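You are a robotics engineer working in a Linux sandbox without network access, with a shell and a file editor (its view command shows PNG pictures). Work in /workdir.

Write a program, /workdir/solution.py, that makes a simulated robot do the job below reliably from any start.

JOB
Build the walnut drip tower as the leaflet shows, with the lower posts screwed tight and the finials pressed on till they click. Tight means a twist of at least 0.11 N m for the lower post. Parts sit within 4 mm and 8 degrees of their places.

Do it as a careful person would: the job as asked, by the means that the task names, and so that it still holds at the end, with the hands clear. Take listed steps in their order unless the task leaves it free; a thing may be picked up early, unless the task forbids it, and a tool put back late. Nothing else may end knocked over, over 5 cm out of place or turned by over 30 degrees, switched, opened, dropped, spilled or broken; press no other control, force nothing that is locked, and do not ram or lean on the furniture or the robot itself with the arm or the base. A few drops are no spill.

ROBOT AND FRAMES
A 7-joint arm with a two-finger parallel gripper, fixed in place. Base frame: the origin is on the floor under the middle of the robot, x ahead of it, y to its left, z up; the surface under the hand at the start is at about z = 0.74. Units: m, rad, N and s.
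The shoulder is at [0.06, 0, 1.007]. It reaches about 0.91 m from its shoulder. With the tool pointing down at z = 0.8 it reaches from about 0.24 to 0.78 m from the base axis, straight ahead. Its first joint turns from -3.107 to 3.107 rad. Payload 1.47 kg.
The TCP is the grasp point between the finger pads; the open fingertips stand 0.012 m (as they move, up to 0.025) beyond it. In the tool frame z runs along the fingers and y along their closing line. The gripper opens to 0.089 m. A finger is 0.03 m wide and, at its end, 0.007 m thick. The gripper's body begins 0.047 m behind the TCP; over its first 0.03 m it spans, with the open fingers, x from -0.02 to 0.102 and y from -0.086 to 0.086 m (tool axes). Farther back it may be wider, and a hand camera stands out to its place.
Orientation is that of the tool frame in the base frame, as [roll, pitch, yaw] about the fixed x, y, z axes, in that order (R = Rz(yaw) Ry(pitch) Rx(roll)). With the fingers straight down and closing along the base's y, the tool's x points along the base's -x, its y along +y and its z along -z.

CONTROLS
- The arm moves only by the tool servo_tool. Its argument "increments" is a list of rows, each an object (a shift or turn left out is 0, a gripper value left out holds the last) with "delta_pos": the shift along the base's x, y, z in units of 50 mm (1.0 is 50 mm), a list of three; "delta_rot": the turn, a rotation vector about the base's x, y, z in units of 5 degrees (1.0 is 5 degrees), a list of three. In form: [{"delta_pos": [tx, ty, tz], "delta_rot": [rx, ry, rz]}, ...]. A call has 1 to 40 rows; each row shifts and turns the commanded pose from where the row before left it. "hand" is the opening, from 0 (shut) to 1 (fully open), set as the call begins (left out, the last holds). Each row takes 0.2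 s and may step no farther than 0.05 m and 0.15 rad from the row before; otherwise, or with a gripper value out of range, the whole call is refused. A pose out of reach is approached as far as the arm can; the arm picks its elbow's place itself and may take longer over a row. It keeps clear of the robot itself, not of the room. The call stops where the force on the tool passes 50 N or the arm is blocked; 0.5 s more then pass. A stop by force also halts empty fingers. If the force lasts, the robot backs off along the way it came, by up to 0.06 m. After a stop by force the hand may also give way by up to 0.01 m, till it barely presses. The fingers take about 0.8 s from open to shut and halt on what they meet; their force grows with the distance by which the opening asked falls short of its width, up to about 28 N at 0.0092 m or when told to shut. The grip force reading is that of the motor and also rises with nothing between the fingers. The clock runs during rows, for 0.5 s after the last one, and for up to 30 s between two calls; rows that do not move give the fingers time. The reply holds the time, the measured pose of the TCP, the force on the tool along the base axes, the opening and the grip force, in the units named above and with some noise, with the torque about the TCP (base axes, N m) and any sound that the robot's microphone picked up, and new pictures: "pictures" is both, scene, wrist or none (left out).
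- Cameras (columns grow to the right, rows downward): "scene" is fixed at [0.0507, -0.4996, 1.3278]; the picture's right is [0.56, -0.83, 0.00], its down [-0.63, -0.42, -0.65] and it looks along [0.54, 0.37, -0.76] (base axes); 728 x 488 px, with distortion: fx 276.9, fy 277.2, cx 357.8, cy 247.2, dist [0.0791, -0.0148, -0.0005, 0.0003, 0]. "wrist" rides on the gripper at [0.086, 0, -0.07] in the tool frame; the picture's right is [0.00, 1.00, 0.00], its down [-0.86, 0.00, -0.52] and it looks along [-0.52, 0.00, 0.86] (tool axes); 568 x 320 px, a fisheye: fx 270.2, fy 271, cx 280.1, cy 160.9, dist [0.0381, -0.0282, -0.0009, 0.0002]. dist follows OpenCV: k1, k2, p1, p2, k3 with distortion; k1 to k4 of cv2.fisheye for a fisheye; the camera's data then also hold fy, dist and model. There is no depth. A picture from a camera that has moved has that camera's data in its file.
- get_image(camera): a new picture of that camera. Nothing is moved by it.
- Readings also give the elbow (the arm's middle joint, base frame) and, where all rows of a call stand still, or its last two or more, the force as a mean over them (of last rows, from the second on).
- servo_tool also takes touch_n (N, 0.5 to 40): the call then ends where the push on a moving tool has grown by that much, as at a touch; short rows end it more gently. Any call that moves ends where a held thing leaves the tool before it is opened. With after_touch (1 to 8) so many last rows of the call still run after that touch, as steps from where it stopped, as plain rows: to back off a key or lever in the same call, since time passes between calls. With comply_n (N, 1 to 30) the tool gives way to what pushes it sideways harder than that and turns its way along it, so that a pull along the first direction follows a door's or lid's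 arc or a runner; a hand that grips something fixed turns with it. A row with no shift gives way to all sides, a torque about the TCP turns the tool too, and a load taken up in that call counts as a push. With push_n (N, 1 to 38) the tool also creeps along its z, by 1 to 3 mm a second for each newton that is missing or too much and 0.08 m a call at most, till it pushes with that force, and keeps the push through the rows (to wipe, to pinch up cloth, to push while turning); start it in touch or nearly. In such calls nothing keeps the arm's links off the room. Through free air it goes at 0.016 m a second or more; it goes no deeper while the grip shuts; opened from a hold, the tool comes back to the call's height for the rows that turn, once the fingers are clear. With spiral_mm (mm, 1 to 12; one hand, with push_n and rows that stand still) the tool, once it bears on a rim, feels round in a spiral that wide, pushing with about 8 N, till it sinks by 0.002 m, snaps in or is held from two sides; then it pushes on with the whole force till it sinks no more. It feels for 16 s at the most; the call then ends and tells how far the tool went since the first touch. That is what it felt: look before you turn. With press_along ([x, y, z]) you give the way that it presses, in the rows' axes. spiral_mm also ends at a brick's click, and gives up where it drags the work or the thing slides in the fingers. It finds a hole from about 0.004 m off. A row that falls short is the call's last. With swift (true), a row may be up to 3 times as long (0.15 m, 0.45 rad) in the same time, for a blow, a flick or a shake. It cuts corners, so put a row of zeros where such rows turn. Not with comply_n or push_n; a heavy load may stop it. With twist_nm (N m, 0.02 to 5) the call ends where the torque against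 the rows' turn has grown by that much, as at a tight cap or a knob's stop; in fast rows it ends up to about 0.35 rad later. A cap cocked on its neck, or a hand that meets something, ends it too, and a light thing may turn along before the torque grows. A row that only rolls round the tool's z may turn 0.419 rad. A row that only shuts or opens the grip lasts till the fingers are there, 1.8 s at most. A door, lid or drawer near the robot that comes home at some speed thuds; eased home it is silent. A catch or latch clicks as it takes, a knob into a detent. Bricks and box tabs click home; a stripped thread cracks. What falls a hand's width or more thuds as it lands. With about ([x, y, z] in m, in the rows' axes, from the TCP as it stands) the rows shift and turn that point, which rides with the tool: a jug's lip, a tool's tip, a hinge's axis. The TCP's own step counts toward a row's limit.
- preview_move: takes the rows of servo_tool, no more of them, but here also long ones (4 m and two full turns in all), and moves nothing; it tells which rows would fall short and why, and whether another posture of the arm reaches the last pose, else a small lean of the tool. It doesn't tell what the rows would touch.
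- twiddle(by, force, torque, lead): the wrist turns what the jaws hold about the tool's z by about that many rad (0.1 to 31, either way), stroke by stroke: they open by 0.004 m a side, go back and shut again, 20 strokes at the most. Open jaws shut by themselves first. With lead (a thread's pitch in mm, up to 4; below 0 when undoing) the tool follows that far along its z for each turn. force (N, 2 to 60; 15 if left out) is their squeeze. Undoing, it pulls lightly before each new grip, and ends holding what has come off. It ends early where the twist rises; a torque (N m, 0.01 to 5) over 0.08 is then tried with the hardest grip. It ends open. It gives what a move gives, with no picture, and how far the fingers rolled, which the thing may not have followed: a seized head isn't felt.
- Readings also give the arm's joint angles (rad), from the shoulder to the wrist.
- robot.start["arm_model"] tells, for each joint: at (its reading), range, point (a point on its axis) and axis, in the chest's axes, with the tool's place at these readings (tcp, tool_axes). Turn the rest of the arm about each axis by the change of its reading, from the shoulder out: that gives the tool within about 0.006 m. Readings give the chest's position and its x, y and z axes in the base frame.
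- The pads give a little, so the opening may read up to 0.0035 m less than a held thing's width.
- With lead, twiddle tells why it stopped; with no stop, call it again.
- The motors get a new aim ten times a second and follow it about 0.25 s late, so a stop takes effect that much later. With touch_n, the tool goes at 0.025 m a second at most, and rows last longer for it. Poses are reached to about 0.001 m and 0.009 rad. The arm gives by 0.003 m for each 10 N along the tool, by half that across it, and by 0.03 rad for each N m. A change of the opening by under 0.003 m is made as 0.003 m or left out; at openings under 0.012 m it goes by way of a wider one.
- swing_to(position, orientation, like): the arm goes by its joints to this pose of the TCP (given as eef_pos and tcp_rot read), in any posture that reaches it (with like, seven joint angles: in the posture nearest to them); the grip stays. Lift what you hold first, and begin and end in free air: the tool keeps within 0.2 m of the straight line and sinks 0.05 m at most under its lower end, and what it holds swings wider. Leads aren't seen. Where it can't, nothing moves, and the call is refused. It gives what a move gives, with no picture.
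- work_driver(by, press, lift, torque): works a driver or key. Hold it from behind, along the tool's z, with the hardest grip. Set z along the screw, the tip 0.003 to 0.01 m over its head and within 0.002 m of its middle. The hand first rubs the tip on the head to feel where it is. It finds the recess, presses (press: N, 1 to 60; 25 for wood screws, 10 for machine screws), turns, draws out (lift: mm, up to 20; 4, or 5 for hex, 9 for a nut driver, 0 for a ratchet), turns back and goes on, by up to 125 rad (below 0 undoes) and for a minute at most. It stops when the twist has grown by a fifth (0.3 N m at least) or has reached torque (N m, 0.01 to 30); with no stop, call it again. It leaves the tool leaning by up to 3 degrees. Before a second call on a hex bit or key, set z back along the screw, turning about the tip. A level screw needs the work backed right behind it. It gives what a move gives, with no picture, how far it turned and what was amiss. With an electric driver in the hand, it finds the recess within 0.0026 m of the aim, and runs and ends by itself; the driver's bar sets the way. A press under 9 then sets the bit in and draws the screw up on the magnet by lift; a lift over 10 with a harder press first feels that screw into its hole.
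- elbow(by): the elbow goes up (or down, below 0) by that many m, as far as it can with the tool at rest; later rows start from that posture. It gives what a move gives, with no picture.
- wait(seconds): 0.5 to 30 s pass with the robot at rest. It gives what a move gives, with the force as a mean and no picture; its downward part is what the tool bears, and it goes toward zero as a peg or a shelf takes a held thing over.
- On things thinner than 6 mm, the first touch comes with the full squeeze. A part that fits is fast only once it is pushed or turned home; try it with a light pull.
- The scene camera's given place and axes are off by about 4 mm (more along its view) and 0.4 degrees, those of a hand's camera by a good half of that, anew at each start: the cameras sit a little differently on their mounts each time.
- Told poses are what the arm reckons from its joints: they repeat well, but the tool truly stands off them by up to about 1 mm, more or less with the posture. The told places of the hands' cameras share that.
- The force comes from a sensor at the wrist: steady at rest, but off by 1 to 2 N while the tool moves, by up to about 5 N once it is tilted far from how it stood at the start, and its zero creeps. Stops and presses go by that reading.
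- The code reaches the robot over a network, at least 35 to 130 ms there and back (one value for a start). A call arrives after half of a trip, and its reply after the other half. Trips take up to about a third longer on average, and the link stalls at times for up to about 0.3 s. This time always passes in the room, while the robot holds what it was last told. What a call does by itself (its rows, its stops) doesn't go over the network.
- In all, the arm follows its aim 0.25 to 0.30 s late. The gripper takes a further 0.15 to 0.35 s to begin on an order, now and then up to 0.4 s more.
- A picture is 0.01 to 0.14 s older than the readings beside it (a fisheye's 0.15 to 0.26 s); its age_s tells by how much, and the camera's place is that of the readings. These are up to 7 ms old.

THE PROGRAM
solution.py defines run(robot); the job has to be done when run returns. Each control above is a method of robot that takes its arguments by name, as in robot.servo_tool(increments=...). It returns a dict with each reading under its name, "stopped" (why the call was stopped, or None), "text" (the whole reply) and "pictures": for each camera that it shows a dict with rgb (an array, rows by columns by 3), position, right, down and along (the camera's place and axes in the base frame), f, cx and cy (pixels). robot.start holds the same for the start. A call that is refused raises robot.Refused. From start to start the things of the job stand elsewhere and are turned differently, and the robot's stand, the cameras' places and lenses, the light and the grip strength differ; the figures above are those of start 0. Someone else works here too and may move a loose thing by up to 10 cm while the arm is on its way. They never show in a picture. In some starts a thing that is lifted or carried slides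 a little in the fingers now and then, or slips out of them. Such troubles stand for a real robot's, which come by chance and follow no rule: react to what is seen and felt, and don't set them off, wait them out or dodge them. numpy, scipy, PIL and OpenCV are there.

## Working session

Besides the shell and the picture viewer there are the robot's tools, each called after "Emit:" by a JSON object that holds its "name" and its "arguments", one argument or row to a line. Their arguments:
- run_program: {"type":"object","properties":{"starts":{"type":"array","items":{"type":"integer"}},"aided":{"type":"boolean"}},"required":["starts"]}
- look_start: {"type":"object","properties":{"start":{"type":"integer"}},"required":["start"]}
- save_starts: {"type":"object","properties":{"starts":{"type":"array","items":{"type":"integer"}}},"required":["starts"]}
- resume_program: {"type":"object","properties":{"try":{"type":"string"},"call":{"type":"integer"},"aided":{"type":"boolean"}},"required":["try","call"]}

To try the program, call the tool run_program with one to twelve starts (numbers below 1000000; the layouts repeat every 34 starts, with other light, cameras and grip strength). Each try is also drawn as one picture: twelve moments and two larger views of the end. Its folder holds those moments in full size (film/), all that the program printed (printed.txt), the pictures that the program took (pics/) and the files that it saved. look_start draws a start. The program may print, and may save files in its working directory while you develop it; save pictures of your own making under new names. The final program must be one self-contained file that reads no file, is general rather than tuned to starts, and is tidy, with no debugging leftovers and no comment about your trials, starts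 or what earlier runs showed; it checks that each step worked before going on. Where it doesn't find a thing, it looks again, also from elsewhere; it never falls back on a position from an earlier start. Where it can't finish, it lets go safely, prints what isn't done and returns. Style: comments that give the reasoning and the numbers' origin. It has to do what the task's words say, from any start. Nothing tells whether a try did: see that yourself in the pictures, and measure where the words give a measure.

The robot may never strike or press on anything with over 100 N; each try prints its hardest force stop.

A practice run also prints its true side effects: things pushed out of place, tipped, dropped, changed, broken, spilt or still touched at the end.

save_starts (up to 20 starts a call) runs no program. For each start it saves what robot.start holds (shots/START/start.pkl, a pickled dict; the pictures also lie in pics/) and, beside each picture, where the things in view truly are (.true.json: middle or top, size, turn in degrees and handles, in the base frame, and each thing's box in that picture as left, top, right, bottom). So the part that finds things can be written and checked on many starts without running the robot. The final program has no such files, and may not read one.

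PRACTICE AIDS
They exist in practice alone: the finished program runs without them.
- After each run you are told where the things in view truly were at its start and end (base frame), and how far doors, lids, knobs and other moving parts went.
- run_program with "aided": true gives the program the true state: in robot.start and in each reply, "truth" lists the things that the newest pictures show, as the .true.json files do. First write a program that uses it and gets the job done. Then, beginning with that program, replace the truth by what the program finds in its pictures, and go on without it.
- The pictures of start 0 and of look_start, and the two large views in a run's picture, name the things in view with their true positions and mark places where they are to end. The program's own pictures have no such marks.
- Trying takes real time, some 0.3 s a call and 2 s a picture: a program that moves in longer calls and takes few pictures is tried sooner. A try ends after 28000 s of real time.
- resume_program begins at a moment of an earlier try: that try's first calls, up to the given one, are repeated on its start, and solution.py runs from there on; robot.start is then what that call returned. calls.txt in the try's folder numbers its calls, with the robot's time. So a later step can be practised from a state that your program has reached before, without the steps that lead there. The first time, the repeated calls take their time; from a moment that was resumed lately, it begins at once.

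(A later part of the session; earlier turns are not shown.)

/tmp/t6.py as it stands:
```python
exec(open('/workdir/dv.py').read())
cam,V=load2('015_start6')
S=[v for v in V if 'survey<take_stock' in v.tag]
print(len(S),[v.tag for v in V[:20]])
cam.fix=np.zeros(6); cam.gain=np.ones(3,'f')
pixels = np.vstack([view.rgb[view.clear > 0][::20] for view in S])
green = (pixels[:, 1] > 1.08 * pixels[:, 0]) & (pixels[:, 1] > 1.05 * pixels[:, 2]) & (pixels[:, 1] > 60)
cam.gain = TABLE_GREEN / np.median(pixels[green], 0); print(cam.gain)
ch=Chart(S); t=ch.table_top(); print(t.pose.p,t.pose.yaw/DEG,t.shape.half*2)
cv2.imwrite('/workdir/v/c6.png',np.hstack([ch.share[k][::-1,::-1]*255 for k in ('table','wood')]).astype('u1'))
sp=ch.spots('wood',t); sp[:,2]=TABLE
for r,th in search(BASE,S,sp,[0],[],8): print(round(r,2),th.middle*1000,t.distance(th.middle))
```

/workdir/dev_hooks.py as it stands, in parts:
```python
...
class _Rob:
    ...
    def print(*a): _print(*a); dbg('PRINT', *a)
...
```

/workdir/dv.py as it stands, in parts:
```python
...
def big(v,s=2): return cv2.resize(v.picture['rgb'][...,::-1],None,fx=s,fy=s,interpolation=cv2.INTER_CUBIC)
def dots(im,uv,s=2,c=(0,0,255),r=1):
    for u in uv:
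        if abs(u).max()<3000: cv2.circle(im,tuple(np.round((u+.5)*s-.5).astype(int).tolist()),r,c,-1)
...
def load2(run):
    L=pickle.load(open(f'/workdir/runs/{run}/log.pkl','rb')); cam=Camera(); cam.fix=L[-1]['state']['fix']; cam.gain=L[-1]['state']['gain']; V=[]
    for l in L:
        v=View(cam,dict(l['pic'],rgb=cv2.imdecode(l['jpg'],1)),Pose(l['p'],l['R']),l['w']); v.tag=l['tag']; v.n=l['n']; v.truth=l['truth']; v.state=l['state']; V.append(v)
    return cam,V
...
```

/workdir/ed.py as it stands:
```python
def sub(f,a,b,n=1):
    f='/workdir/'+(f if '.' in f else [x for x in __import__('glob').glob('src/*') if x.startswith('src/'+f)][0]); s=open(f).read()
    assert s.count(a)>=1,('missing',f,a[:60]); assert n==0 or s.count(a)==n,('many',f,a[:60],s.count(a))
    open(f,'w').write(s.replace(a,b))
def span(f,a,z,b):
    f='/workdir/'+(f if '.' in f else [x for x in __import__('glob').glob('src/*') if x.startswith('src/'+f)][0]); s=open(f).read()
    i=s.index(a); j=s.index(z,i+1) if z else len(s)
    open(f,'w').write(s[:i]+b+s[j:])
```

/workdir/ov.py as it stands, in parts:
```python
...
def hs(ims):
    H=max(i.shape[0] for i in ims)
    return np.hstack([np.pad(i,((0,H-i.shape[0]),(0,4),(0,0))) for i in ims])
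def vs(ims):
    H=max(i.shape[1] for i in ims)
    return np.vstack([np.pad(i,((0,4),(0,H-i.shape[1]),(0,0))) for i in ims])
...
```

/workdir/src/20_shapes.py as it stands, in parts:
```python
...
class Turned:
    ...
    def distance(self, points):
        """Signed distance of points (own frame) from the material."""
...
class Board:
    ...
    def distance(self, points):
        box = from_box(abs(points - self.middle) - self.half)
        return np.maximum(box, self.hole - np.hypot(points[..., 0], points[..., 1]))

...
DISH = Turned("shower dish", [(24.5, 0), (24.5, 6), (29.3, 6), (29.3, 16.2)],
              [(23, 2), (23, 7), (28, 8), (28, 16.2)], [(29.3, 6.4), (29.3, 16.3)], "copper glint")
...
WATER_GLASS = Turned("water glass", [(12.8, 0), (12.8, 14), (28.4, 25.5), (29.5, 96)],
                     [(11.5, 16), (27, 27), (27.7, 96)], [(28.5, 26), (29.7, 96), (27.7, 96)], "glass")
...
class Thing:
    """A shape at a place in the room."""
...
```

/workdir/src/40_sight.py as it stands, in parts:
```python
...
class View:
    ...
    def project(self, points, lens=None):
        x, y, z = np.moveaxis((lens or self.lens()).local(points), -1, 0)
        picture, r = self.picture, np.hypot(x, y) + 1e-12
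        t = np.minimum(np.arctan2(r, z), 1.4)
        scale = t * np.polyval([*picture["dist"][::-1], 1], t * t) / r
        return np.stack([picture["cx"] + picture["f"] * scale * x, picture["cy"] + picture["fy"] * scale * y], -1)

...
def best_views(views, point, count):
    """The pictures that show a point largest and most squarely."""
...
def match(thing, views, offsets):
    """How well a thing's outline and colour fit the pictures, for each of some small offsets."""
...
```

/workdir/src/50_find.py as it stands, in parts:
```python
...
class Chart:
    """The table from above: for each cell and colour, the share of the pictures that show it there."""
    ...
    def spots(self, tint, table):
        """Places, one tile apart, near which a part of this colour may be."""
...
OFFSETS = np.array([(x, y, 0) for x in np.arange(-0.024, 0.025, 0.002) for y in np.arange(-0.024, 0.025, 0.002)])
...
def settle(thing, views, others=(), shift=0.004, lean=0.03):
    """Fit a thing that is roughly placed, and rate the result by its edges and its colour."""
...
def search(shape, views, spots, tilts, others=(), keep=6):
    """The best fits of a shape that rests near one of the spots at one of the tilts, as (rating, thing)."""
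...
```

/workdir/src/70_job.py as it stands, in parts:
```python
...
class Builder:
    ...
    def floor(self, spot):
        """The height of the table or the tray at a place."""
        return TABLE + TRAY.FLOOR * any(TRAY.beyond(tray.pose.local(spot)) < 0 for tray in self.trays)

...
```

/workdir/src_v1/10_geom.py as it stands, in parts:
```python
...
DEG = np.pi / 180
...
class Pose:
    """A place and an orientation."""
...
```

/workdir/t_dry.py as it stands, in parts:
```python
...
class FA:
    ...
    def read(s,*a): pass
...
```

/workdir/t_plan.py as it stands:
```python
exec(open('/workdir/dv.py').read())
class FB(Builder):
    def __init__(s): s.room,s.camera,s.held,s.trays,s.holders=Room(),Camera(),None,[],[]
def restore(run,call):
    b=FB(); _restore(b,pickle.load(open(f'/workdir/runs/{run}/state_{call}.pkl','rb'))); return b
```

Emit:
{"name": "run_program", "arguments": {
  "starts": [2,4,5,6,7,8,9,10,11,12,13,14],
  "aided": true
}}

```text
start 2: the program ran to its end; ended at 78 s after 20 calls; force stops 0; side effects: none; picture: runs/017_start2/film.png
truly, at the start (base frame, m): walnut tower base middle [0.538, 0.004, 0.754], turned -75.0 degrees; upper post middle [0.621, 0.24, 0.82], turned -90.0 degrees; tower shelf middle [0.594, -0.275, 0.758], turned -90.0 degrees; white seat ring middle [0.434, -0.205, 0.754], turned -90.0 degrees; upper post middle [0.621, 0.185, 0.82], turned -90.0 degrees; tower shelf middle [0.512, -0.275, 0.758], turned -90.0 degrees; white seat ring middle [0.434, -0.28, 0.754], turned -90.0 degrees; drip carafe middle [0.53, 0.359, 0.796], turned -90.0 degrees; carafe cover middle [0.435, 0.374, 0.753], turned -90.0 degrees; brew glass middle [0.408, 0.009, 0.787], turned -8.0 degrees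; stone filter middle [0.448, 0.255, 0.775], turned -177.0 degrees; shower dish middle [0.356, 0.102, 0.748], turned -71.0 degrees; drip valve middle [0.45, -0.497, 0.764], turned -160.0 degrees; water glass middle [0.345, 0.28, 0.794], turned -114.0 degrees; tower lid middle [0.351, -0.271, 0.76], turned 90.0 degrees; lower post middle [0.619, 0.395, 0.824], turned -90.0 degrees
truly, at the end (base frame, m): walnut tower base middle [0.538, 0.004, 0.754], turned -75.0 degrees; upper post middle [0.621, 0.24, 0.82], turned -90.0 degrees; tower shelf middle [0.594, -0.275, 0.758], turned -90.0 degrees; white seat ring middle [0.434, -0.205, 0.754], turned -90.0 degrees; upper post middle [0.621, 0.185, 0.82], turned -90.0 degrees; tower shelf middle [0.512, -0.275, 0.758], turned -90.0 degrees; white seat ring middle [0.434, -0.28, 0.754], turned -90.0 degrees; drip carafe middle [0.53, 0.359, 0.796], turned -90.0 degrees; carafe cover middle [0.435, 0.374, 0.753], turned -90.0 degrees; brew glass middle [0.408, 0.009, 0.787], turned -8.0 degrees; stone filter middle [0.448, 0.255, 0.775], turned -177.0 degrees; shower dish middle [0.356, 0.102, 0.748], turned -71.0 degrees; drip valve middle [0.45, -0.497, 0.764], turned -160.0 degrees; water glass middle [0.345, 0.28, 0.794], turned -114.0 degrees; tower lid middle [0.351, -0.271, 0.76], turned 90.0 degrees; brass finial middle [0.692, -0.297, 0.751], turned -42.0 degrees

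start 4: the program ran to its end; ended at 38 s after 15 calls; force stops 0; side effects: none; picture: runs/017_start4/film.png
truly, at the start (base frame, m): walnut tower base middle [0.53, -0.158, 0.754], turned 111.0 degrees; upper post middle [0.606, 0.085, 0.82], turned -90.0 degrees; tower shelf middle [0.594, -0.425, 0.758], turned -90.0 degrees; white seat ring middle [0.434, -0.355, 0.754], turned -90.0 degrees; upper post middle [0.606, 0.03, 0.82], turned -90.0 degrees; tower shelf middle [0.512, -0.425, 0.758], turned -90.0 degrees; white seat ring middle [0.434, -0.43, 0.754], turned -90.0 degrees; drip carafe middle [0.516, 0.205, 0.796], turned -90.0 degrees; carafe cover middle [0.421, 0.22, 0.753], turned -90.0 degrees; brew glass middle [0.476, 0.021, 0.793], turned 98.0 degrees; stone filter middle [0.436, 0.12, 0.775], turned -90.0 degrees; shower dish middle [0.38, -0.151, 0.748], turned 12.0 degrees; drip valve middle [0.415, -0.576, 0.77], turned -153.0 degrees; water glass middle [0.342, 0.212, 0.794], turned 91.0 degrees; tower lid middle [0.35, -0.382, 0.76], turned -30.0 degrees; lower post middle [0.606, 0.24, 0.824], turned -90.0 degrees
truly, at the end (base frame, m): walnut tower base middle [0.53, -0.158, 0.754], turned 111.0 degrees; upper post middle [0.606, 0.085, 0.82], turned -90.0 degrees; tower shelf middle [0.594, -0.425, 0.758], turned -90.0 degrees; white seat ring middle [0.434, -0.355, 0.754], turned -90.0 degrees; upper post middle [0.606, 0.03, 0.82], turned -90.0 degrees; tower shelf middle [0.512, -0.425, 0.758], turned -90.0 degrees; white seat ring middle [0.434, -0.43, 0.754], turned -90.0 degrees; drip carafe middle [0.516, 0.205, 0.796], turned -90.0 degrees; carafe cover middle [0.421, 0.22, 0.753], turned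 -90.0 degrees; brew glass middle [0.476, 0.021, 0.793], turned 98.0 degrees; stone filter middle [0.436, 0.12, 0.775], turned -90.0 degrees; shower dish middle [0.38, -0.151, 0.748], turned 12.0 degrees; drip valve middle [0.415, -0.576, 0.77], turned -153.0 degrees; water glass middle [0.342, 0.212, 0.794], turned 91.0 degrees; tower lid middle [0.35, -0.382, 0.76], turned -30.0 degrees; lower post middle [0.606, 0.24, 0.824], turned -90.0 degrees
Not finished: the base is nowhere to be seen

start 5: the program ran to its end; ended at 80 s after 22 calls; force stops 0; side effects: none; picture: runs/017_start5/film.png
truly, at the start (base frame, m): walnut tower base middle [0.437, -0.05, 0.754], turned 24.0 degrees; upper post middle [0.537, 0.188, 0.82], turned -89.0 degrees; tower shelf middle [0.544, -0.325, 0.758], turned -90.0 degrees; white seat ring middle [0.299, -0.368, 0.754], turned -175.0 degrees; upper post middle [0.537, 0.133, 0.82], turned -89.0 degrees; tower shelf middle [0.462, -0.325, 0.758], turned -90.0 degrees; white seat ring middle [0.384, -0.33, 0.754], turned -90.0 degrees; drip carafe middle [0.445, 0.306, 0.796], turned -89.0 degrees; carafe cover middle [0.272, 0.333, 0.753], turned -8.0 degrees; brew glass middle [0.321, 0.133, 0.793], turned -87.0 degrees; stone filter middle [0.362, 0.251, 0.775], turned 11.0 degrees; shower dish middle [0.271, 0.03, 0.748], turned 76.0 degrees; drip valve middle [0.339, -0.466, 0.77], turned -104.0 degrees; water glass middle [0.284, 0.259, 0.794], turned -89.0 degrees; tower lid middle [0.3, -0.269, 0.76], turned -147.0 degrees; lower post middle [0.534, 0.343, 0.824], turned -89.0 degrees
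truly, at the end (base frame, m): walnut tower base middle [0.437, -0.05, 0.754], turned 24.0 degrees; upper post middle [0.537, 0.188, 0.82], turned -89.0 degrees; tower shelf middle [0.544, -0.325, 0.758], turned -90.0 degrees; white seat ring middle [0.299, -0.368, 0.754], turned -175.0 degrees; upper post middle [0.537, 0.133, 0.82], turned -89.0 degrees; tower shelf middle [0.462, -0.325, 0.758], turned -90.0 degrees; white seat ring middle [0.384, -0.33, 0.754], turned -90.0 degrees; drip carafe middle [0.445, 0.306, 0.796], turned -89.0 degrees; carafe cover middle [0.272, 0.333, 0.753], turned -8.0 degrees; brew glass middle [0.321, 0.133, 0.793], turned -87.0 degrees; stone filter middle [0.362, 0.251, 0.775], turned 11.0 degrees; shower dish middle [0.271, 0.03, 0.748], turned 76.0 degrees; drip valve middle [0.339, -0.466, 0.77], turned -104.0 degrees; water glass middle [0.284, 0.259, 0.794], turned -89.0 degrees; tower lid middle [0.3, -0.269, 0.76], turned -147.0 degrees; lower post middle [0.534, 0.343, 0.824], turned -89.0 degrees

start 6: the program ran to its end; ended at 68 s after 20 calls; force stops 0; side effects: none; picture: runs/017_start6/film.png
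truly, at the start (base frame, m): walnut tower base middle [0.53, 0.314, 0.754], turned 38.0 degrees; upper post middle [0.403, 0.525, 0.82], turned -44.0 degrees; tower shelf middle [0.756, 0.155, 0.758], turned -45.0 degrees; white seat ring middle [0.593, 0.091, 0.754], turned -45.0 degrees; upper post middle [0.442, 0.487, 0.82], turned -44.0 degrees; tower shelf middle [0.698, 0.097, 0.758], turned -45.0 degrees; white seat ring middle [0.646, 0.038, 0.754], turned -45.0 degrees; drip carafe middle [0.254, 0.544, 0.796], turned -44.0 degrees; carafe cover middle [0.177, 0.486, 0.753], turned -44.0 degrees; brew glass middle [0.369, 0.187, 0.787], turned -173.0 degrees; stone filter middle [0.306, 0.428, 0.775], turned 168.0 degrees; shower dish middle [0.23, 0.327, 0.754], turned 80.0 degrees; drip valve middle [0.783, -0.139, 0.764], turned -80.0 degrees; water glass middle [0.128, 0.416, 0.794], turned -172.0 degrees; tower lid middle [0.55, 0.017, 0.76], turned -75.0 degrees; lower post middle [0.291, 0.633, 0.824], turned -44.0 degrees
truly, at the end (base frame, m): walnut tower base middle [0.53, 0.314, 0.754], turned 38.0 degrees; upper post middle [0.403, 0.525, 0.82], turned -44.0 degrees; tower shelf middle [0.756, 0.155, 0.758], turned -45.0 degrees; white seat ring middle [0.593, 0.091, 0.754], turned -45.0 degrees; upper post middle [0.442, 0.487, 0.82], turned -44.0 degrees; tower shelf middle [0.698, 0.097, 0.758], turned -45.0 degrees; white seat ring middle [0.646, 0.038, 0.754], turned -45.0 degrees; drip carafe middle [0.254, 0.544, 0.796], turned -44.0 degrees; carafe cover middle [0.177, 0.486, 0.753], turned -44.0 degrees; brew glass middle [0.369, 0.187, 0.787], turned -173.0 degrees; stone filter middle [0.306, 0.428, 0.775], turned 168.0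 degrees; shower dish middle [0.23, 0.327, 0.754], turned 80.0 degrees; drip valve middle [0.783, -0.139, 0.764], turned -80.0 degrees; water glass middle [0.128, 0.416, 0.794], turned -172.0 degrees; tower lid middle [0.55, 0.017, 0.76], turned -75.0 degrees; lower post middle [0.291, 0.633, 0.824], turned -44.0 degrees

start 7: the program ran to its end; ended at 78 s after 20 calls; force stops 0; side effects: none; picture: runs/017_start7/film.png
truly, at the start (base frame, m): walnut tower base middle [0.532, -0.149, 0.754], turned 170.0 degrees; upper post middle [0.606, 0.135, 0.82], turned -90.0 degrees; tower shelf middle [0.594, -0.375, 0.758], turned -90.0 degrees; white seat ring middle [0.385, -0.309, 0.754], turned 3.0 degrees; upper post middle [0.606, 0.08, 0.82], turned -90.0 degrees; tower shelf middle [0.512, -0.375, 0.758], turned -90.0 degrees; white seat ring middle [0.434, -0.38, 0.754], turned -90.0 degrees; drip carafe middle [0.516, 0.255, 0.796], turned -90.0 degrees; carafe cover middle [0.421, 0.27, 0.753], turned -90.0 degrees; brew glass middle [0.483, 0.073, 0.793], turned -40.0 degrees; stone filter middle [0.436, 0.17, 0.775], turned -90.0 degrees; shower dish middle [0.33, -0.01, 0.748], turned -47.0 degrees; drip valve middle [0.4, -0.548, 0.764], turned -11.0 degrees; water glass middle [0.354, 0.21, 0.794], turned -90.0 degrees; tower lid middle [0.354, -0.464, 0.76], turned -15.0 degrees; lower post middle [0.606, 0.29, 0.824], turned -90.0 degrees
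truly, at the end (base frame, m): walnut tower base middle [0.532, -0.149, 0.754], turned 170.0 degrees; upper post middle [0.606, 0.135, 0.82], turned -90.0 degrees; tower shelf middle [0.594, -0.375, 0.758], turned -90.0 degrees; white seat ring middle [0.385, -0.309, 0.754], turned 3.0 degrees; upper post middle [0.606, 0.08, 0.82], turned -90.0 degrees; tower shelf middle [0.512, -0.375, 0.758], turned -90.0 degrees; white seat ring middle [0.434, -0.38, 0.754], turned -90.0 degrees; drip carafe middle [0.516, 0.255, 0.796], turned -90.0 degrees; carafe cover middle [0.421, 0.27, 0.753], turned -90.0 degrees; brew glass middle [0.483, 0.073, 0.793], turned -40.0 degrees; stone filter middle [0.436, 0.17, 0.775], turned -90.0 degrees; shower dish middle [0.33, -0.01, 0.748], turned -47.0 degrees; drip valve middle [0.4, -0.548, 0.764], turned -11.0 degrees; water glass middle [0.354, 0.21, 0.794], turned -90.0 degrees; tower lid middle [0.354, -0.464, 0.76], turned -15.0 degrees; lower post middle [0.606, 0.29, 0.824], turned -90.0 degrees

start 8: the program ran to its end; ended at 85 s after 23 calls; force stops 0; side effects: none; picture: runs/017_start8/film.png
truly, at the start (base frame, m): walnut tower base middle [0.421, -0.132, 0.754], turned 7.0 degrees; upper post middle [0.556, 0.084, 0.82], turned -90.0 degrees; tower shelf middle [0.544, -0.425, 0.758], turned -90.0 degrees; white seat ring middle [0.384, -0.355, 0.754], turned -90.0 degrees; upper post middle [0.555, 0.029, 0.82], turned -90.0 degrees; tower shelf middle [0.462, -0.425, 0.758], turned -90.0 degrees; white seat ring middle [0.324, -0.475, 0.754], turned -88.0 degrees; drip carafe middle [0.466, 0.205, 0.796], turned -90.0 degrees; carafe cover middle [0.371, 0.22, 0.753],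 turned -90.0 degrees; brew glass middle [0.47, 0.027, 0.793], turned 24.0 degrees; stone filter middle [0.394, 0.109, 0.775], turned -176.0 degrees; shower dish middle [0.27, -0.065, 0.748], turned 171.0 degrees; drip valve middle [0.395, -0.57, 0.77], turned 157.0 degrees; water glass middle [0.29, 0.106, 0.794], turned 101.0 degrees; tower lid middle [0.308, -0.4, 0.76], turned -90.0 degrees; lower post middle [0.556, 0.239, 0.824], turned -90.0 degrees
truly, at the end (base frame, m): walnut tower base middle [0.421, -0.132, 0.754], turned 7.0 degrees; upper post middle [0.556, 0.084, 0.82], turned -90.0 degrees; tower shelf middle [0.544, -0.425, 0.758], turned -90.0 degrees; white seat ring middle [0.384, -0.355, 0.754], turned -90.0 degrees; upper post middle [0.555, 0.029, 0.82], turned -90.0 degrees; tower shelf middle [0.462, -0.425, 0.758], turned -90.0 degrees; white seat ring middle [0.324, -0.475, 0.754], turned -88.0 degrees; drip carafe middle [0.466, 0.205, 0.796], turned -90.0 degrees; carafe cover middle [0.371, 0.22, 0.753], turned -90.0 degrees; brew glass middle [0.47, 0.027, 0.793], turned 24.0 degrees; stone filter middle [0.394, 0.109, 0.775], turned -176.0 degrees; shower dish middle [0.27, -0.065, 0.748], turned 171.0 degrees; water glass middle [0.29, 0.106, 0.794], turned 101.0 degrees; tower lid middle [0.308, -0.4, 0.76], turned -90.0 degrees; lower post middle [0.556, 0.239, 0.824], turned -90.0 degrees; lower post middle [0.556, 0.184, 0.824], turned -90.0 degrees

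start 9: the program ran to its end; ended at 76 s after 19 calls; force stops 0; side effects: none; picture: runs/017_start9/film.png
truly, at the start (base frame, m): walnut tower base middle [0.493, -0.184, 0.754], turned 77.0 degrees; upper post middle [0.549, 0.042, 0.82], turned -89.0 degrees; tower shelf middle [0.544, -0.475, 0.758], turned -90.0 degrees; white seat ring middle [0.291, -0.555, 0.754], turned 41.0 degrees; upper post middle [0.55, -0.013, 0.82], turned -89.0 degrees; tower shelf middle [0.462, -0.475, 0.758], turned -90.0 degrees; white seat ring middle [0.384, -0.48, 0.754], turned -90.0 degrees; drip carafe middle [0.458, 0.161, 0.796], turned -89.0 degrees; carafe cover middle [0.316, 0.157, 0.753], turned 176.0 degrees; brew glass middle [0.431, -0.02, 0.793], turned -90.0 degrees; stone filter middle [0.379, 0.075, 0.775], turned -89.0 degrees; shower dish middle [0.296, -0.155, 0.748], turned 7.0 degrees; drip valve middle [0.368, -0.615, 0.77], turned 92.0 degrees; water glass middle [0.272, 0.075, 0.794], turned -21.0 degrees; tower lid middle [0.308, -0.45, 0.76], turned -90.0 degrees; lower post middle [0.548, 0.197, 0.824], turned -89.0 degrees
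truly, at the end (base frame, m): walnut tower base middle [0.493, -0.184, 0.754], turned 77.0 degrees; upper post middle [0.549, 0.042, 0.82], turned -89.0 degrees; tower shelf middle [0.544, -0.475, 0.758], turned -90.0 degrees; white seat ring middle [0.291, -0.555, 0.754], turned 41.0 degrees; upper post middle [0.55, -0.013, 0.82], turned -89.0 degrees; tower shelf middle [0.462, -0.475, 0.758], turned -90.0 degrees; white seat ring middle [0.384, -0.48, 0.754], turned -90.0 degrees; drip carafe middle [0.458, 0.161, 0.796], turned -89.0 degrees; carafe cover middle [0.316, 0.157, 0.753], turned 176.0 degrees; brew glass middle [0.431, -0.02, 0.793], turned -90.0 degrees; stone filter middle [0.379, 0.075, 0.775], turned -89.0 degrees; shower dish middle [0.296, -0.155, 0.748], turned 7.0 degrees; drip valve middle [0.368, -0.615, 0.77], turned 92.0 degrees; water glass middle [0.272, 0.075, 0.794], turned -21.0 degrees; tower lid middle [0.308, -0.45, 0.76], turned -90.0 degrees; lower post middle [0.548, 0.197, 0.824], turned -89.0 degrees

start 10: the program ran to its end; ended at 73 s after 19 calls; force stops 0; side effects: none; picture: runs/017_start10/film.png
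truly, at the start (base frame, m): walnut tower base middle [0.484, -0.119, 0.754], turned -167.0 degrees; upper post middle [0.614, 0.082, 0.82], turned -88.0 degrees; tower shelf middle [0.594, -0.425, 0.758], turned -90.0 degrees; white seat ring middle [0.341, -0.473, 0.754], turned 92.0 degrees; upper post middle [0.616, 0.027, 0.82], turned -88.0 degrees; tower shelf middle [0.512, -0.425, 0.758], turned -90.0 degrees; white seat ring middle [0.434, -0.43, 0.754], turned -90.0 degrees; drip carafe middle [0.519, 0.199, 0.796], turned -88.0 degrees; carafe cover middle [0.424, 0.21, 0.753], turned -88.0 degrees; brew glass middle [0.552, 0.023, 0.793], turned -179.0 degrees; stone filter middle [0.533, 0.113, 0.775], turned -145.0 degrees; shower dish middle [0.314, -0.123, 0.748], turned 145.0 degrees; drip valve middle [0.432, -0.642, 0.764], turned -116.0 degrees; water glass middle [0.359, 0.147, 0.794], turned -88.0 degrees; tower lid middle [0.358, -0.4, 0.76], turned -90.0 degrees; lower post middle [0.608, 0.237, 0.824], turned -88.0 degrees
truly, at the end (base frame, m): walnut tower base middle [0.484, -0.119, 0.754], turned -167.0 degrees; upper post middle [0.614, 0.082, 0.82], turned -88.0 degrees; tower shelf middle [0.594, -0.425, 0.758], turned -90.0 degrees; white seat ring middle [0.341, -0.473, 0.754], turned 92.0 degrees; upper post middle [0.616, 0.027, 0.82], turned -88.0 degrees; tower shelf middle [0.512, -0.425, 0.758], turned -90.0 degrees; white seat ring middle [0.434, -0.43, 0.754], turned -90.0 degrees; carafe cover middle [0.424, 0.21, 0.753], turned -88.0 degrees; brew glass middle [0.552, 0.023, 0.793], turned -179.0 degrees; stone filter middle [0.533, 0.113, 0.775], turned -145.0 degrees; shower dish middle [0.314, -0.123, 0.748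], turned 145.0 degrees; drip valve middle [0.432, -0.642, 0.764], turned -116.0 degrees; water glass middle [0.359, 0.147, 0.794], turned -88.0 degrees; tower lid middle [0.358, -0.4, 0.76], turned -90.0 degrees; brass finial middle [0.691, -0.515, 0.751], turned -168.0 degrees; brass finial middle [0.532, -0.553, 0.757], turned -90.0 degrees

start 11: the program ran to its end; ended at 75 s after 19 calls; force stops 0; side effects: none; picture: runs/017_start11/film.png
truly, at the start (base frame, m): walnut tower base middle [0.501, 0.317, 0.754], turned 39.0 degrees; upper post middle [0.368, 0.559, 0.82], turned -45.0 degrees; tower shelf middle [0.736, 0.169, 0.758], turned -53.0 degrees; white seat ring middle [0.566, 0.129, 0.754], turned -53.0 degrees; upper post middle [0.407, 0.52, 0.82], turned -45.0 degrees; tower shelf middle [0.67, 0.12, 0.758], turned -53.0 degrees; white seat ring middle [0.611, 0.069, 0.754], turned -53.0 degrees; drip carafe middle [0.214, 0.596, 0.796], turned 110.0 degrees; carafe cover middle [0.142, 0.524, 0.753], turned -45.0 degrees; brew glass middle [0.34, 0.371, 0.787], turned -168.0 degrees; stone filter middle [0.278, 0.463, 0.775], turned 20.0 degrees; shower dish middle [0.308, 0.228, 0.748], turned 91.0 degrees; drip valve middle [0.728, -0.154, 0.764], turned -118.0 degrees; water glass middle [0.163, 0.374, 0.794], turned -4.0 degrees; tower lid middle [0.523, 0.046, 0.76], turned -93.0 degrees; lower post middle [0.259, 0.669, 0.824], turned -45.0 degrees
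truly, at the end (base frame, m): walnut tower base middle [0.501, 0.317, 0.754], turned 39.0 degrees; upper post middle [0.368, 0.559, 0.82], turned -45.0 degrees; tower shelf middle [0.736, 0.169, 0.758], turned -53.0 degrees; white seat ring middle [0.566, 0.129, 0.754], turned -53.0 degrees; upper post middle [0.407, 0.52, 0.82], turned -45.0 degrees; tower shelf middle [0.67, 0.12, 0.758], turned -53.0 degrees; white seat ring middle [0.611, 0.069, 0.754], turned -53.0 degrees; drip carafe middle [0.214, 0.596, 0.796], turned 110.0 degrees; carafe cover middle [0.142, 0.524, 0.753], turned -45.0 degrees; brew glass middle [0.34, 0.371, 0.787], turned -168.0 degrees; stone filter middle [0.278, 0.463, 0.775], turned 20.0 degrees; shower dish middle [0.308, 0.228, 0.748], turned 91.0 degrees; drip valve middle [0.728, -0.154, 0.764], turned -118.0 degrees; water glass middle [0.163, 0.374, 0.794], turned -4.0 degrees; tower lid middle [0.523, 0.046, 0.76], turned -93.0 degrees; lower post middle [0.259, 0.669, 0.824], turned -45.0 degrees

start 12: the program ran to its end; ended at 79 s after 20 calls; force stops 0; side effects: none; picture: runs/017_start12/film.png
truly, at the start (base frame, m): walnut tower base middle [0.546, -0.065, 0.754], turned 4.0 degrees; upper post middle [0.597, 0.141, 0.82], turned -87.0 degrees; tower shelf middle [0.594, -0.375, 0.758], turned -90.0 degrees; white seat ring middle [0.434, -0.305, 0.754], turned -90.0 degrees; upper post middle [0.599, 0.086, 0.82], turned -87.0 degrees; tower shelf middle [0.512, -0.375, 0.758], turned -90.0 degrees; white seat ring middle [0.345, -0.334, 0.754], turned 47.0 degrees; drip carafe middle [0.502, 0.257, 0.796], turned -87.0 degrees; carafe cover middle [0.406, 0.268, 0.753],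 turned -87.0 degrees; brew glass middle [0.469, 0.099, 0.793], turned 167.0 degrees; stone filter middle [0.425, 0.168, 0.775], turned -87.0 degrees; shower dish middle [0.365, -0.102, 0.748], turned 143.0 degrees; drip valve middle [0.406, -0.62, 0.764], turned -137.0 degrees; water glass middle [0.315, 0.248, 0.794], turned 122.0 degrees; tower lid middle [0.355, -0.428, 0.76], turned 98.0 degrees; lower post middle [0.59, 0.296, 0.824], turned -87.0 degrees
truly, at the end (base frame, m): walnut tower base middle [0.546, -0.065, 0.754], turned 4.0 degrees; upper post middle [0.597, 0.141, 0.82], turned -87.0 degrees; tower shelf middle [0.594, -0.375, 0.758], turned -90.0 degrees; white seat ring middle [0.434, -0.305, 0.754], turned -90.0 degrees; upper post middle [0.599, 0.086, 0.82], turned -87.0 degrees; tower shelf middle [0.512, -0.375, 0.758], turned -90.0 degrees; white seat ring middle [0.345, -0.334, 0.754], turned 47.0 degrees; drip carafe middle [0.502, 0.257, 0.796], turned -87.0 degrees; carafe cover middle [0.406, 0.268, 0.753], turned -87.0 degrees; brew glass middle [0.469, 0.099, 0.793], turned 167.0 degrees; stone filter middle [0.425, 0.168, 0.775], turned -87.0 degrees; shower dish middle [0.365, -0.102, 0.748], turned 143.0 degrees; drip valve middle [0.406, -0.62, 0.764], turned -137.0 degrees; water glass middle [0.315, 0.248, 0.794], turned 122.0 degrees; tower lid middle [0.355, -0.428, 0.76], turned 98.0 degrees; lower post middle [0.59, 0.296, 0.824], turned -87.0 degrees

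start 13: the program ran to its end; ended at 73 s after 20 calls; force stops 0; side effects: none; picture: runs/017_start13/film.png
truly, at the start (base frame, m): walnut tower base middle [0.555, 0.36, 0.754], turned 75.0 degrees; upper post middle [0.431, 0.548, 0.82], turned -47.0 degrees; tower shelf middle [0.791, 0.19, 0.758], turned -45.0 degrees; white seat ring middle [0.629, 0.127, 0.754], turned -45.0 degrees; upper post middle [0.469, 0.508, 0.82], turned -47.0 degrees; tower shelf middle [0.733, 0.132, 0.758], turned -45.0 degrees; white seat ring middle [0.682, 0.074, 0.754], turned -45.0 degrees; drip carafe middle [0.284, 0.574, 0.796], turned -47.0 degrees; carafe cover middle [0.204, 0.52, 0.753], turned -47.0 degrees; brew glass middle [0.279, 0.319, 0.793], turned -162.0 degrees; stone filter middle [0.283, 0.458, 0.775], turned -47.0 degrees; shower dish middle [0.362, 0.226, 0.748], turned -54.0 degrees; drip valve middle [0.752, -0.142, 0.764], turned -4.0 degrees; water glass middle [0.121, 0.477, 0.794], turned 81.0 degrees; tower lid middle [0.607, 0.041, 0.76], turned -45.0 degrees; lower post middle [0.325, 0.661, 0.824], turned -47.0 degrees
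truly, at the end (base frame, m): walnut tower base middle [0.555, 0.36, 0.754], turned 75.0 degrees; upper post middle [0.431, 0.548, 0.82], turned -47.0 degrees; tower shelf middle [0.791, 0.19, 0.758], turned -45.0 degrees; white seat ring middle [0.629, 0.127, 0.754], turned -45.0 degrees; upper post middle [0.469, 0.508, 0.82], turned -47.0 degrees; tower shelf middle [0.733, 0.132, 0.758], turned -45.0 degrees; white seat ring middle [0.682, 0.074, 0.754], turned -45.0 degrees; drip carafe middle [0.284, 0.574, 0.796], turned -47.0 degrees; carafe cover middle [0.204, 0.52, 0.753], turned -47.0 degrees; brew glass middle [0.279, 0.319, 0.793], turned -162.0 degrees; stone filter middle [0.283, 0.458, 0.775], turned -47.0 degrees; shower dish middle [0.362, 0.226, 0.748], turned -54.0 degrees; drip valve middle [0.752, -0.142, 0.764], turned -4.0 degrees; water glass middle [0.121, 0.477, 0.794], turned 81.0 degrees; tower lid middle [0.607, 0.041, 0.76], turned -45.0 degrees; lower post middle [0.325, 0.661, 0.824], turned -47.0 degrees

start 14: the program ran to its end; ended at 75 s after 20 calls; force stops 0; side effects: none; picture: runs/017_start14/film.png
truly, at the start (base frame, m): walnut tower base middle [0.509, 0.292, 0.754], turned -140.0 degrees; upper post middle [0.404, 0.524, 0.82], turned -45.0 degrees; tower shelf middle [0.756, 0.155, 0.758], turned -45.0 degrees; white seat ring middle [0.593, 0.091, 0.754], turned -45.0 degrees; upper post middle [0.443, 0.485, 0.82], turned -45.0 degrees; tower shelf middle [0.698, 0.097, 0.758], turned -45.0 degrees; white seat ring middle [0.626, -0.077, 0.755], turned -98.0 degrees; drip carafe middle [0.289, 0.538, 0.796], turned -124.0 degrees; carafe cover middle [0.177, 0.489, 0.753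], turned -45.0 degrees; brew glass middle [0.269, 0.304, 0.793], turned 91.0 degrees; stone filter middle [0.237, 0.414, 0.775], turned -4.0 degrees; shower dish middle [0.386, 0.169, 0.748], turned 171.0 degrees; drip valve middle [0.74, -0.126, 0.754], turned 5.0 degrees; water glass middle [0.09, 0.396, 0.788], turned 42.0 degrees; tower lid middle [0.571, 0.006, 0.76], turned -45.0 degrees; lower post middle [0.294, 0.634, 0.824], turned -45.0 degrees
truly, at the end (base frame, m): walnut tower base middle [0.509, 0.292, 0.754], turned -140.0 degrees; upper post middle [0.404, 0.524, 0.82], turned -45.0 degrees; tower shelf middle [0.756, 0.155, 0.758], turned -45.0 degrees; white seat ring middle [0.593, 0.091, 0.754], turned -45.0 degrees; upper post middle [0.443, 0.485, 0.82], turned -45.0 degrees; tower shelf middle [0.698, 0.097, 0.758], turned -45.0 degrees; white seat ring middle [0.626, -0.077, 0.755], turned -98.0 degrees; drip carafe middle [0.289, 0.538, 0.796], turned -124.0 degrees; carafe cover middle [0.177, 0.489, 0.753], turned -45.0 degrees; brew glass middle [0.269, 0.304, 0.793], turned 91.0 degrees; stone filter middle [0.237, 0.414, 0.775], turned -4.0 degrees; shower dish middle [0.386, 0.169, 0.748], turned 171.0 degrees; drip valve middle [0.74, -0.126, 0.754], turned 5.0 degrees; water glass middle [0.09, 0.396, 0.788], turned 42.0 degrees; tower lid middle [0.571, 0.006, 0.76], turned -45.0 degrees; lower post middle [0.294, 0.634, 0.824], turned -45.0 degrees
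```

```bash
cd /workdir; for s in 2 4 5 6 7 8 9 10 11 12 13 14; do echo "-- $s"; grep -v elbow runs/017_start$s/trace.txt | cut -c1-330; cp runs/017_start$s/state_0.pkl stock/$s.pkl; done; sed -i 's/015_start6/017_start4/' /tmp/t6.py; python3 /tmp/t6.py | tail -10
```

```text
-- 2
[20 78] fix [-0.5 -1.1  1.  -1.4 -4.7 -1.5] trays 2 holders 3 clutter [[213.0, 261.0], [168.0, 195.0]]
[20 78] shelf 0.83 | shelf 0.79 | seat ring 0.70 | seat ring 0.66 | lid 0.67 | carafe co 0.76 | shower di 0.64 | stone fil 0.61 | lower pos 0.42 | lower pos 0.41 | upper pos 0.64 | upper pos 0.56 | drip valv 0.71 | finial 0.59 | finial 0.59 | brew glas 0.57 | carafe 0.50 | water gla 0.47
[20 78] mem 218.06 cpu 83.84092807
-- 4
[15 38] PRINT Not finished: the base is nowhere to be seen
-- 5
[22 80] fix [ 1.5  2.  -0.1  4.   3.7  5. ] trays 2 holders 2 clutter [[213.0, 267.0], [168.0, 192.0]]
[22 80] shelf 0.82 | shelf 0.79 | seat ring 0.76 | seat ring 0.71 | lid 0.63 | carafe co 0.46 | shower di 0.34 tilt 14 | stone fil 0.63 | lower pos 0.53 | lower pos 0.49 | upper pos 0.64 | upper pos 0.63 | drip valv 0.67 | finial 0.56 | finial 0.53 | brew glas 0.51 | carafe 0.49 | water gla 0.48
[22 80] mem 211.816 cpu 102.307123261
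-- 6
[20 68] fix [ 1.7  1.2 -7.6 -2.9  0.6  5.5] trays 2 holders 3 clutter [[210.0, 269.0], [117.0, 216.0]]
[20 68] shelf 0.81 | shelf 0.76 | seat ring 0.71 | seat ring 0.70 | lid 0.62 | carafe co 0.75 | shower di 0.65 | stone fil 0.62 | lower pos 0.55 | lower pos 0.45 | upper pos 0.61 | upper pos 0.56 | drip valv 0.67 | finial 0.55 | finial 0.50 | water gla 0.50 | carafe 0.50 | brew glas 0.49
[20 68] mem 214.496 cpu 75.575937111
-- 7
[20 78] fix [-3.2  1.7  1.9  2.5  6.6  1.1] trays 2 holders 3 clutter [[210.0, 264.0], [171.0, 192.0]]
[20 78] shelf 0.79 | shelf 0.76 | seat ring 0.73 | seat ring 0.69 | lid 0.59 | carafe co 0.75 | shower di 0.64 | stone fil 0.61 | lower pos 0.55 | lower pos 0.51 | upper pos 0.62 | upper pos 0.61 | drip valv 0.65 | finial 0.51 | finial 0.40 | brew glas 0.54 | water gla 0.54 | carafe 0.47
[20 78] mem 216.228 cpu 82.839183186
-- 8
[23 85] fix [ 0.3  0.3  1.  -2.8  2.5 -3. ] trays 2 holders 3 clutter [[210.0, 264.0], [165.0, 183.0]]
[23 85] shelf 0.77 | shelf 0.74 | seat ring 0.71 | seat ring 0.70 | lid 0.60 | carafe co 0.67 | shower di 0.65 | stone fil 0.58 | lower pos 0.56 | lower pos 0.49 | upper pos 0.58 | upper pos 0.55 | drip valv 0.58 | finial 0.51 | finial 0.43 | brew glas 0.48 | carafe 0.44 | water gla 0.42
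[23 85] mem 216.468 cpu 86.095498818
-- 9
[19 76] fix [ 1.4  1.  -3.2  1.5  5.5  2.4] trays 2 holders 3 clutter [[213.0, 267.0], [168.0, 168.0]]
[19 76] shelf 0.83 | shelf 0.82 | seat ring 0.74 | seat ring 0.70 | lid 0.67 | carafe co 0.76 | shower di 0.64 | stone fil 0.63 | lower pos 0.55 | lower pos 0.51 | upper pos 0.64 | upper pos 0.60 | drip valv 0.59 | finial 0.56 | finial 0.54 | brew glas 0.58 | carafe 0.46
[19 76] mem 231.3 cpu 271.209363432
-- 10
[19 73] fix [-0.9  0.2 -1.9 -4.7 -0.4 -1.4] trays 2 holders 2 clutter [[213.0, 264.0], [132.0, 171.0]]
[19 73] shelf 0.80 | shelf 0.78 | seat ring 0.70 | seat ring 0.68 | lid 0.66 | carafe co 0.76 | shower di 0.66 | stone fil 0.59 | lower pos 0.61 | lower pos 0.55 | upper pos 0.60 | upper pos 0.56 | drip valv 0.65 | finial 0.60 | finial 0.58 | water gla 0.58 | carafe 0.55 | brew glas 0.55
[19 73] mem 218.376 cpu 76.902876949
-- 11
[19 75] fix [ 1.   2.2 -2.4 -0.4  0.1 -3.5] trays 2 holders 3 clutter [[204.0, 267.0], [170.0, 197.0]]
[19 75] shelf 0.86 | shelf 0.80 | seat ring 0.75 | seat ring 0.75 | lid 0.65 | carafe co 0.79 | shower di 0.69 | stone fil 0.60 | lower pos 0.57 | lower pos 0.50 | upper pos 0.64 | upper pos 0.60 | drip valv 0.57 tilt 179 | finial 0.58 | finial 0.50 | brew glas 0.61 | carafe 0.58 | water gla 0.53
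[19 75] mem 225.772 cpu 124.596072055
-- 12
[20 79] fix [-0.1 -1.1 -3.9  0.9  1.7 -1.5] trays 2 holders 3 clutter [[210.0, 261.0], [159.0, 195.0]]
[20 79] shelf 0.74 | shelf 0.74 | seat ring 0.65 | seat ring 0.63 | lid 0.57 | carafe co 0.66 | shower di 0.59 | stone fil 0.56 | lower pos 0.52 | lower pos 0.45 | upper pos 0.52 | upper pos 0.51 | drip valv 0.62 | finial 0.55 | finial 0.54 | brew glas 0.45 | carafe 0.33 | water gla 0.31
[20 79] mem 217.044 cpu 86.431975905
-- 13
[20 73] fix [ 0.2  0.1  1.3 -3.7  2.1  1.5] trays 2 holders 3 clutter [[212.0, 259.0], [81.0, 165.0]]
[20 73] shelf 0.82 | shelf 0.79 | seat ring 0.74 | seat ring 0.69 | lid 0.63 | carafe co 0.76 | shower di 0.69 | stone fil 0.61 | lower pos 0.43 | lower pos 0.42 | upper pos 0.60 | upper pos 0.60 | drip valv 0.56 tilt 179 | finial 0.58 | finial 0.58 | brew glas 0.50 | carafe 0.48 | water gla 0.45
[20 73] mem 221.88 cpu 115.947928258
-- 14
[20 75] fix [ 0.9 -0.8 -0.8 -3.3  1.2 -0.3] trays 2 holders 3 clutter [[216.0, 265.0], [117.0, 219.0]]
[20 75] shelf 0.65 | shelf 0.65 | seat ring 0.61 | seat ring 0.58 | lid 0.54 | carafe co 0.62 | shower di 0.57 | stone fil 0.51 | lower pos 0.38 | lower pos 0.36 | upper pos 0.42 | upper pos 0.41 | drip valv 0.31 tilt 63 | finial 0.48 | finial 0.46 | brew glas 0.34 | carafe 0.34 | water gla 0.24
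[20 75] mem 221.28 cpu 143.082982174
[0.96 1.02 0.93]
[ 0.53 -0.16  0.64] 0.15871429443359375 [0.51 1.32 0.4 ]
0.7 [ 534.51 -158.73  747.87] -0.0019356768031926221
0.12 [ 535.96 -213.92  749.86] -0.05559327916109576
0.11 [ 569.9  -201.07  746.23] -0.05665467104416678
0.09 [ 527.21 -449.17  750.27] -0.11027351909849137
0.09 [ 583.03 -487.73  747.23] -0.10723343441964406
0.06 [ 599.77 -404.18  749.17] -0.1091688362576666
0.05 [ 527.59 -406.48  747.27] -0.10727182932785806
0.01 [ 368.94 -380.19  748.28] -0.09210641162626293cp: cannot stat 'runs/017_start4/state_0.pkl': No such file or directory
```

```bash
cd /workdir; cat > /tmp/e.py <<'E'
from ed import *
sub('20','''        return np.maximum(box, self.hole - np.hypot(points[..., 0], points[..., 1]))''','''        return np.maximum(box, self.hole - np.hypot(points[..., 0], points[..., 1])) if self.hole else box''')
E
python3 /tmp/e.py; cat > /tmp/t.py <<'E'
exec(open('/workdir/ov.py').read())
rows=[]
for run,p in (('017_start9',[0.272,0.075,0.794]),('017_start5',[0.271,0.03,0.748])):
    cam,V=load2(run); S=[v for v in V if 'survey' in v.tag]
    bv=best_views(S,np.array(p),4); print(len(bv),[ (v.told.p.round(2),v.project(np.array([p]))[0].round()) for v in bv])
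    ims=[]
    for v in (S[3:7] if len(bv)<2 else bv)[:3]:
        im=big(v,1); dots(im,v.project(np.array([p])),1,(0,0,255),2); ims.append(im)
    rows.append(hs(ims))
cv2.imwrite('/workdir/v/a.png',vs(rows))
E
python3 /tmp/t.py
```

```text
4 [(array([ 0.37, -0.11,  1.15]), array([181., 270.])), (array([0.17, 0.31, 1.15]), array([395., 285.])), (array([0.31, 0.21, 1.15]), array([337., 248.])), (array([0.38, 0.06, 1.15]), array([253., 240.]))]
4 [(array([ 0.37, -0.11,  1.15]), array([217., 251.])), (array([0.31, 0.21, 1.15]), array([353., 256.])), (array([ 0.27, -0.25,  1.15]), array([173., 289.])), (array([0.17, 0.31, 1.15]), array([390., 296.]))]
```

View /workdir/v/a.png

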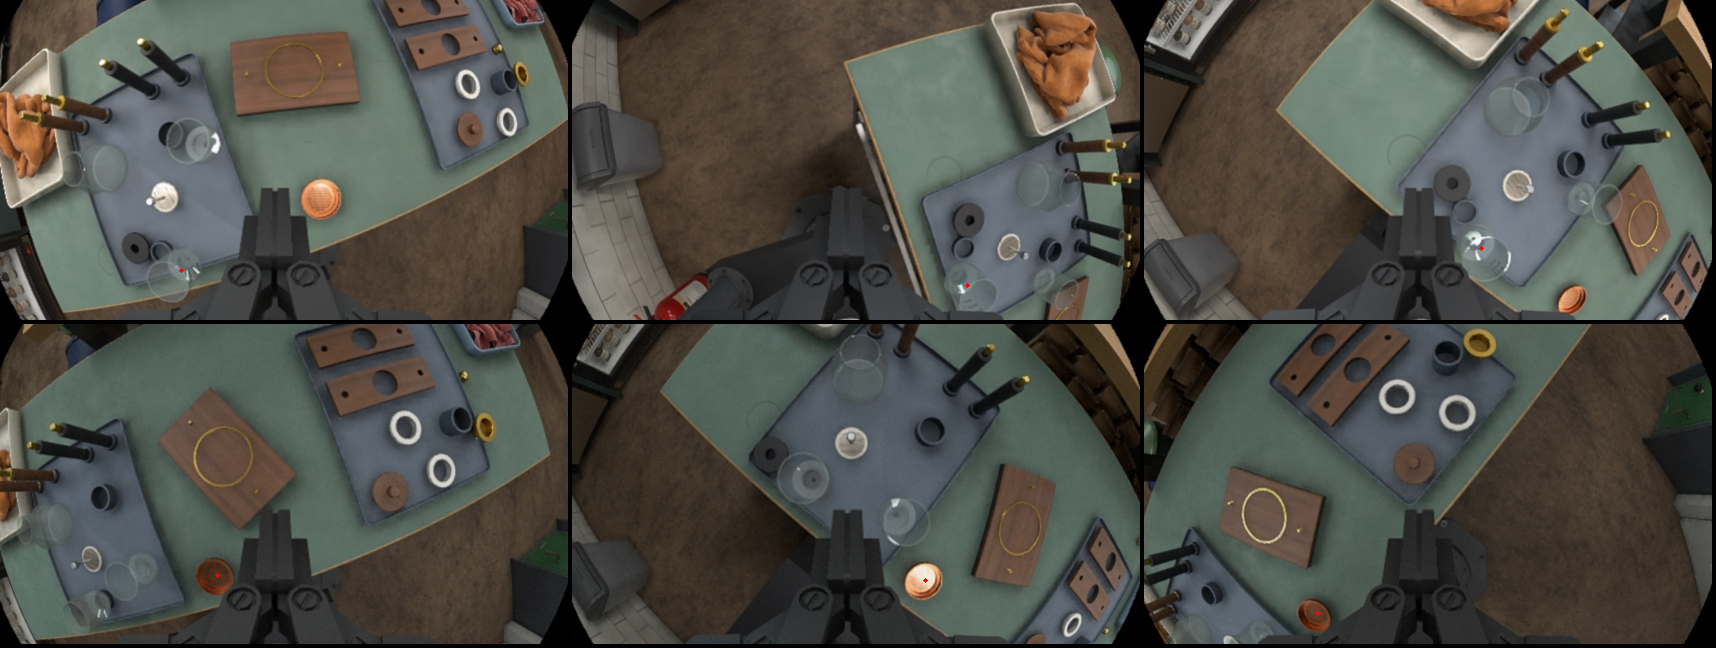

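```bash
cd /workdir; cat > /tmp/t.py <<'E'
exec(open('/workdir/ov.py').read()); exec(open('/workdir/t_plan.py').read().split('\n',1)[1])
for run,p,sh in (('017_start9',[0.272,0.075,0.746],WATER_GLASS),('017_start5',[0.271,0.03,0.74],DISH)):
    cam,V=load2(run); S=[v for v in V if 'survey' in v.tag]
    b=restore(run,0); b.camera=cam; b.room.loose=[t for t in b.room.loose if t.shape is not sh]
    th=Thing(sh,Pose(p)); print(run,'direct',settle(th,S,b.room.things)[1], b.table.distance(th.middle), b.floor(th.middle))
    near=best_views(S,th.middle,3); print(match(th,near,OFFSETS).max(), [ (match(th,[v],OFFSETS[312:313])[0].round(2)) for v in near])
    ch=Chart(S); sp=ch.spots(sh.colour,b.table); d=np.linalg.norm(sp[:,:2]-p[:2],axis=1); print(len(sp),sp[d<.05])
    sp[:,2]=[b.floor(s) for s in sp]
    for r,t in search(sh,S,sp,[0],b.room.loose+b.room.tower+b.trays,8): print(round(r,2),t.pose.p*1000,round(t.pose.tilt/DEG,1))
E
python3 /tmp/t.py
```

```text
017_start9 direct 0.41437294930095503 -0.04692616227950697 0.746
0.21046057775869384 [np.float64(0.18), np.float64(0.18), np.float64(0.11)]
363 [[0.24 0.05 0.75]
 [0.24 0.09 0.75]
 [0.29 0.05 0.75]
 [0.29 0.09 0.75]]
0.26 [432.64 -17.2  741.91] 1.1
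0.18 [ 509.35 -727.34  739.06] 1.0
0.1 [ 514.07 -760.14  739.11] 1.2
0.1 [ 570.19 -742.91  741.31] 1.1
0.08 [ 549.35 -806.04  741.19] 0.4
0.04 [ 297.67 -546.02  739.2 ] 1.7
0.02 [ 297.87 -155.04  736.91] 0.2
0.02 [ 386.04 -477.74  743.17] 2.8
017_start5 direct 0.6324569652094972 -0.046663260744892576 0.74
0.2990124597284651 [np.float64(0.2), np.float64(0.26), np.float64(0.16)]
143 [[0.24 0.05 0.75]
 [0.29 0.   0.75]
 [0.29 0.05 0.75]]
0.39 [ 303.16 -265.89  742.96] 1.0
0.31 [ 546.93 -257.17  747.3 ] 0.7
0.31 [ 464.58 -257.08  748.27] 0.1
0.27 [ 547.84 -384.41  746.68] 0.6
0.19 [425.4  -35.53 741.13] 0.4
0.14 [ 466.2  -384.68  746.08] 0.7
0.0 [ 302.18 -368.23  744.32] 0.7
0.0 [ 391.68 -100.69  740.25] 0.3
```

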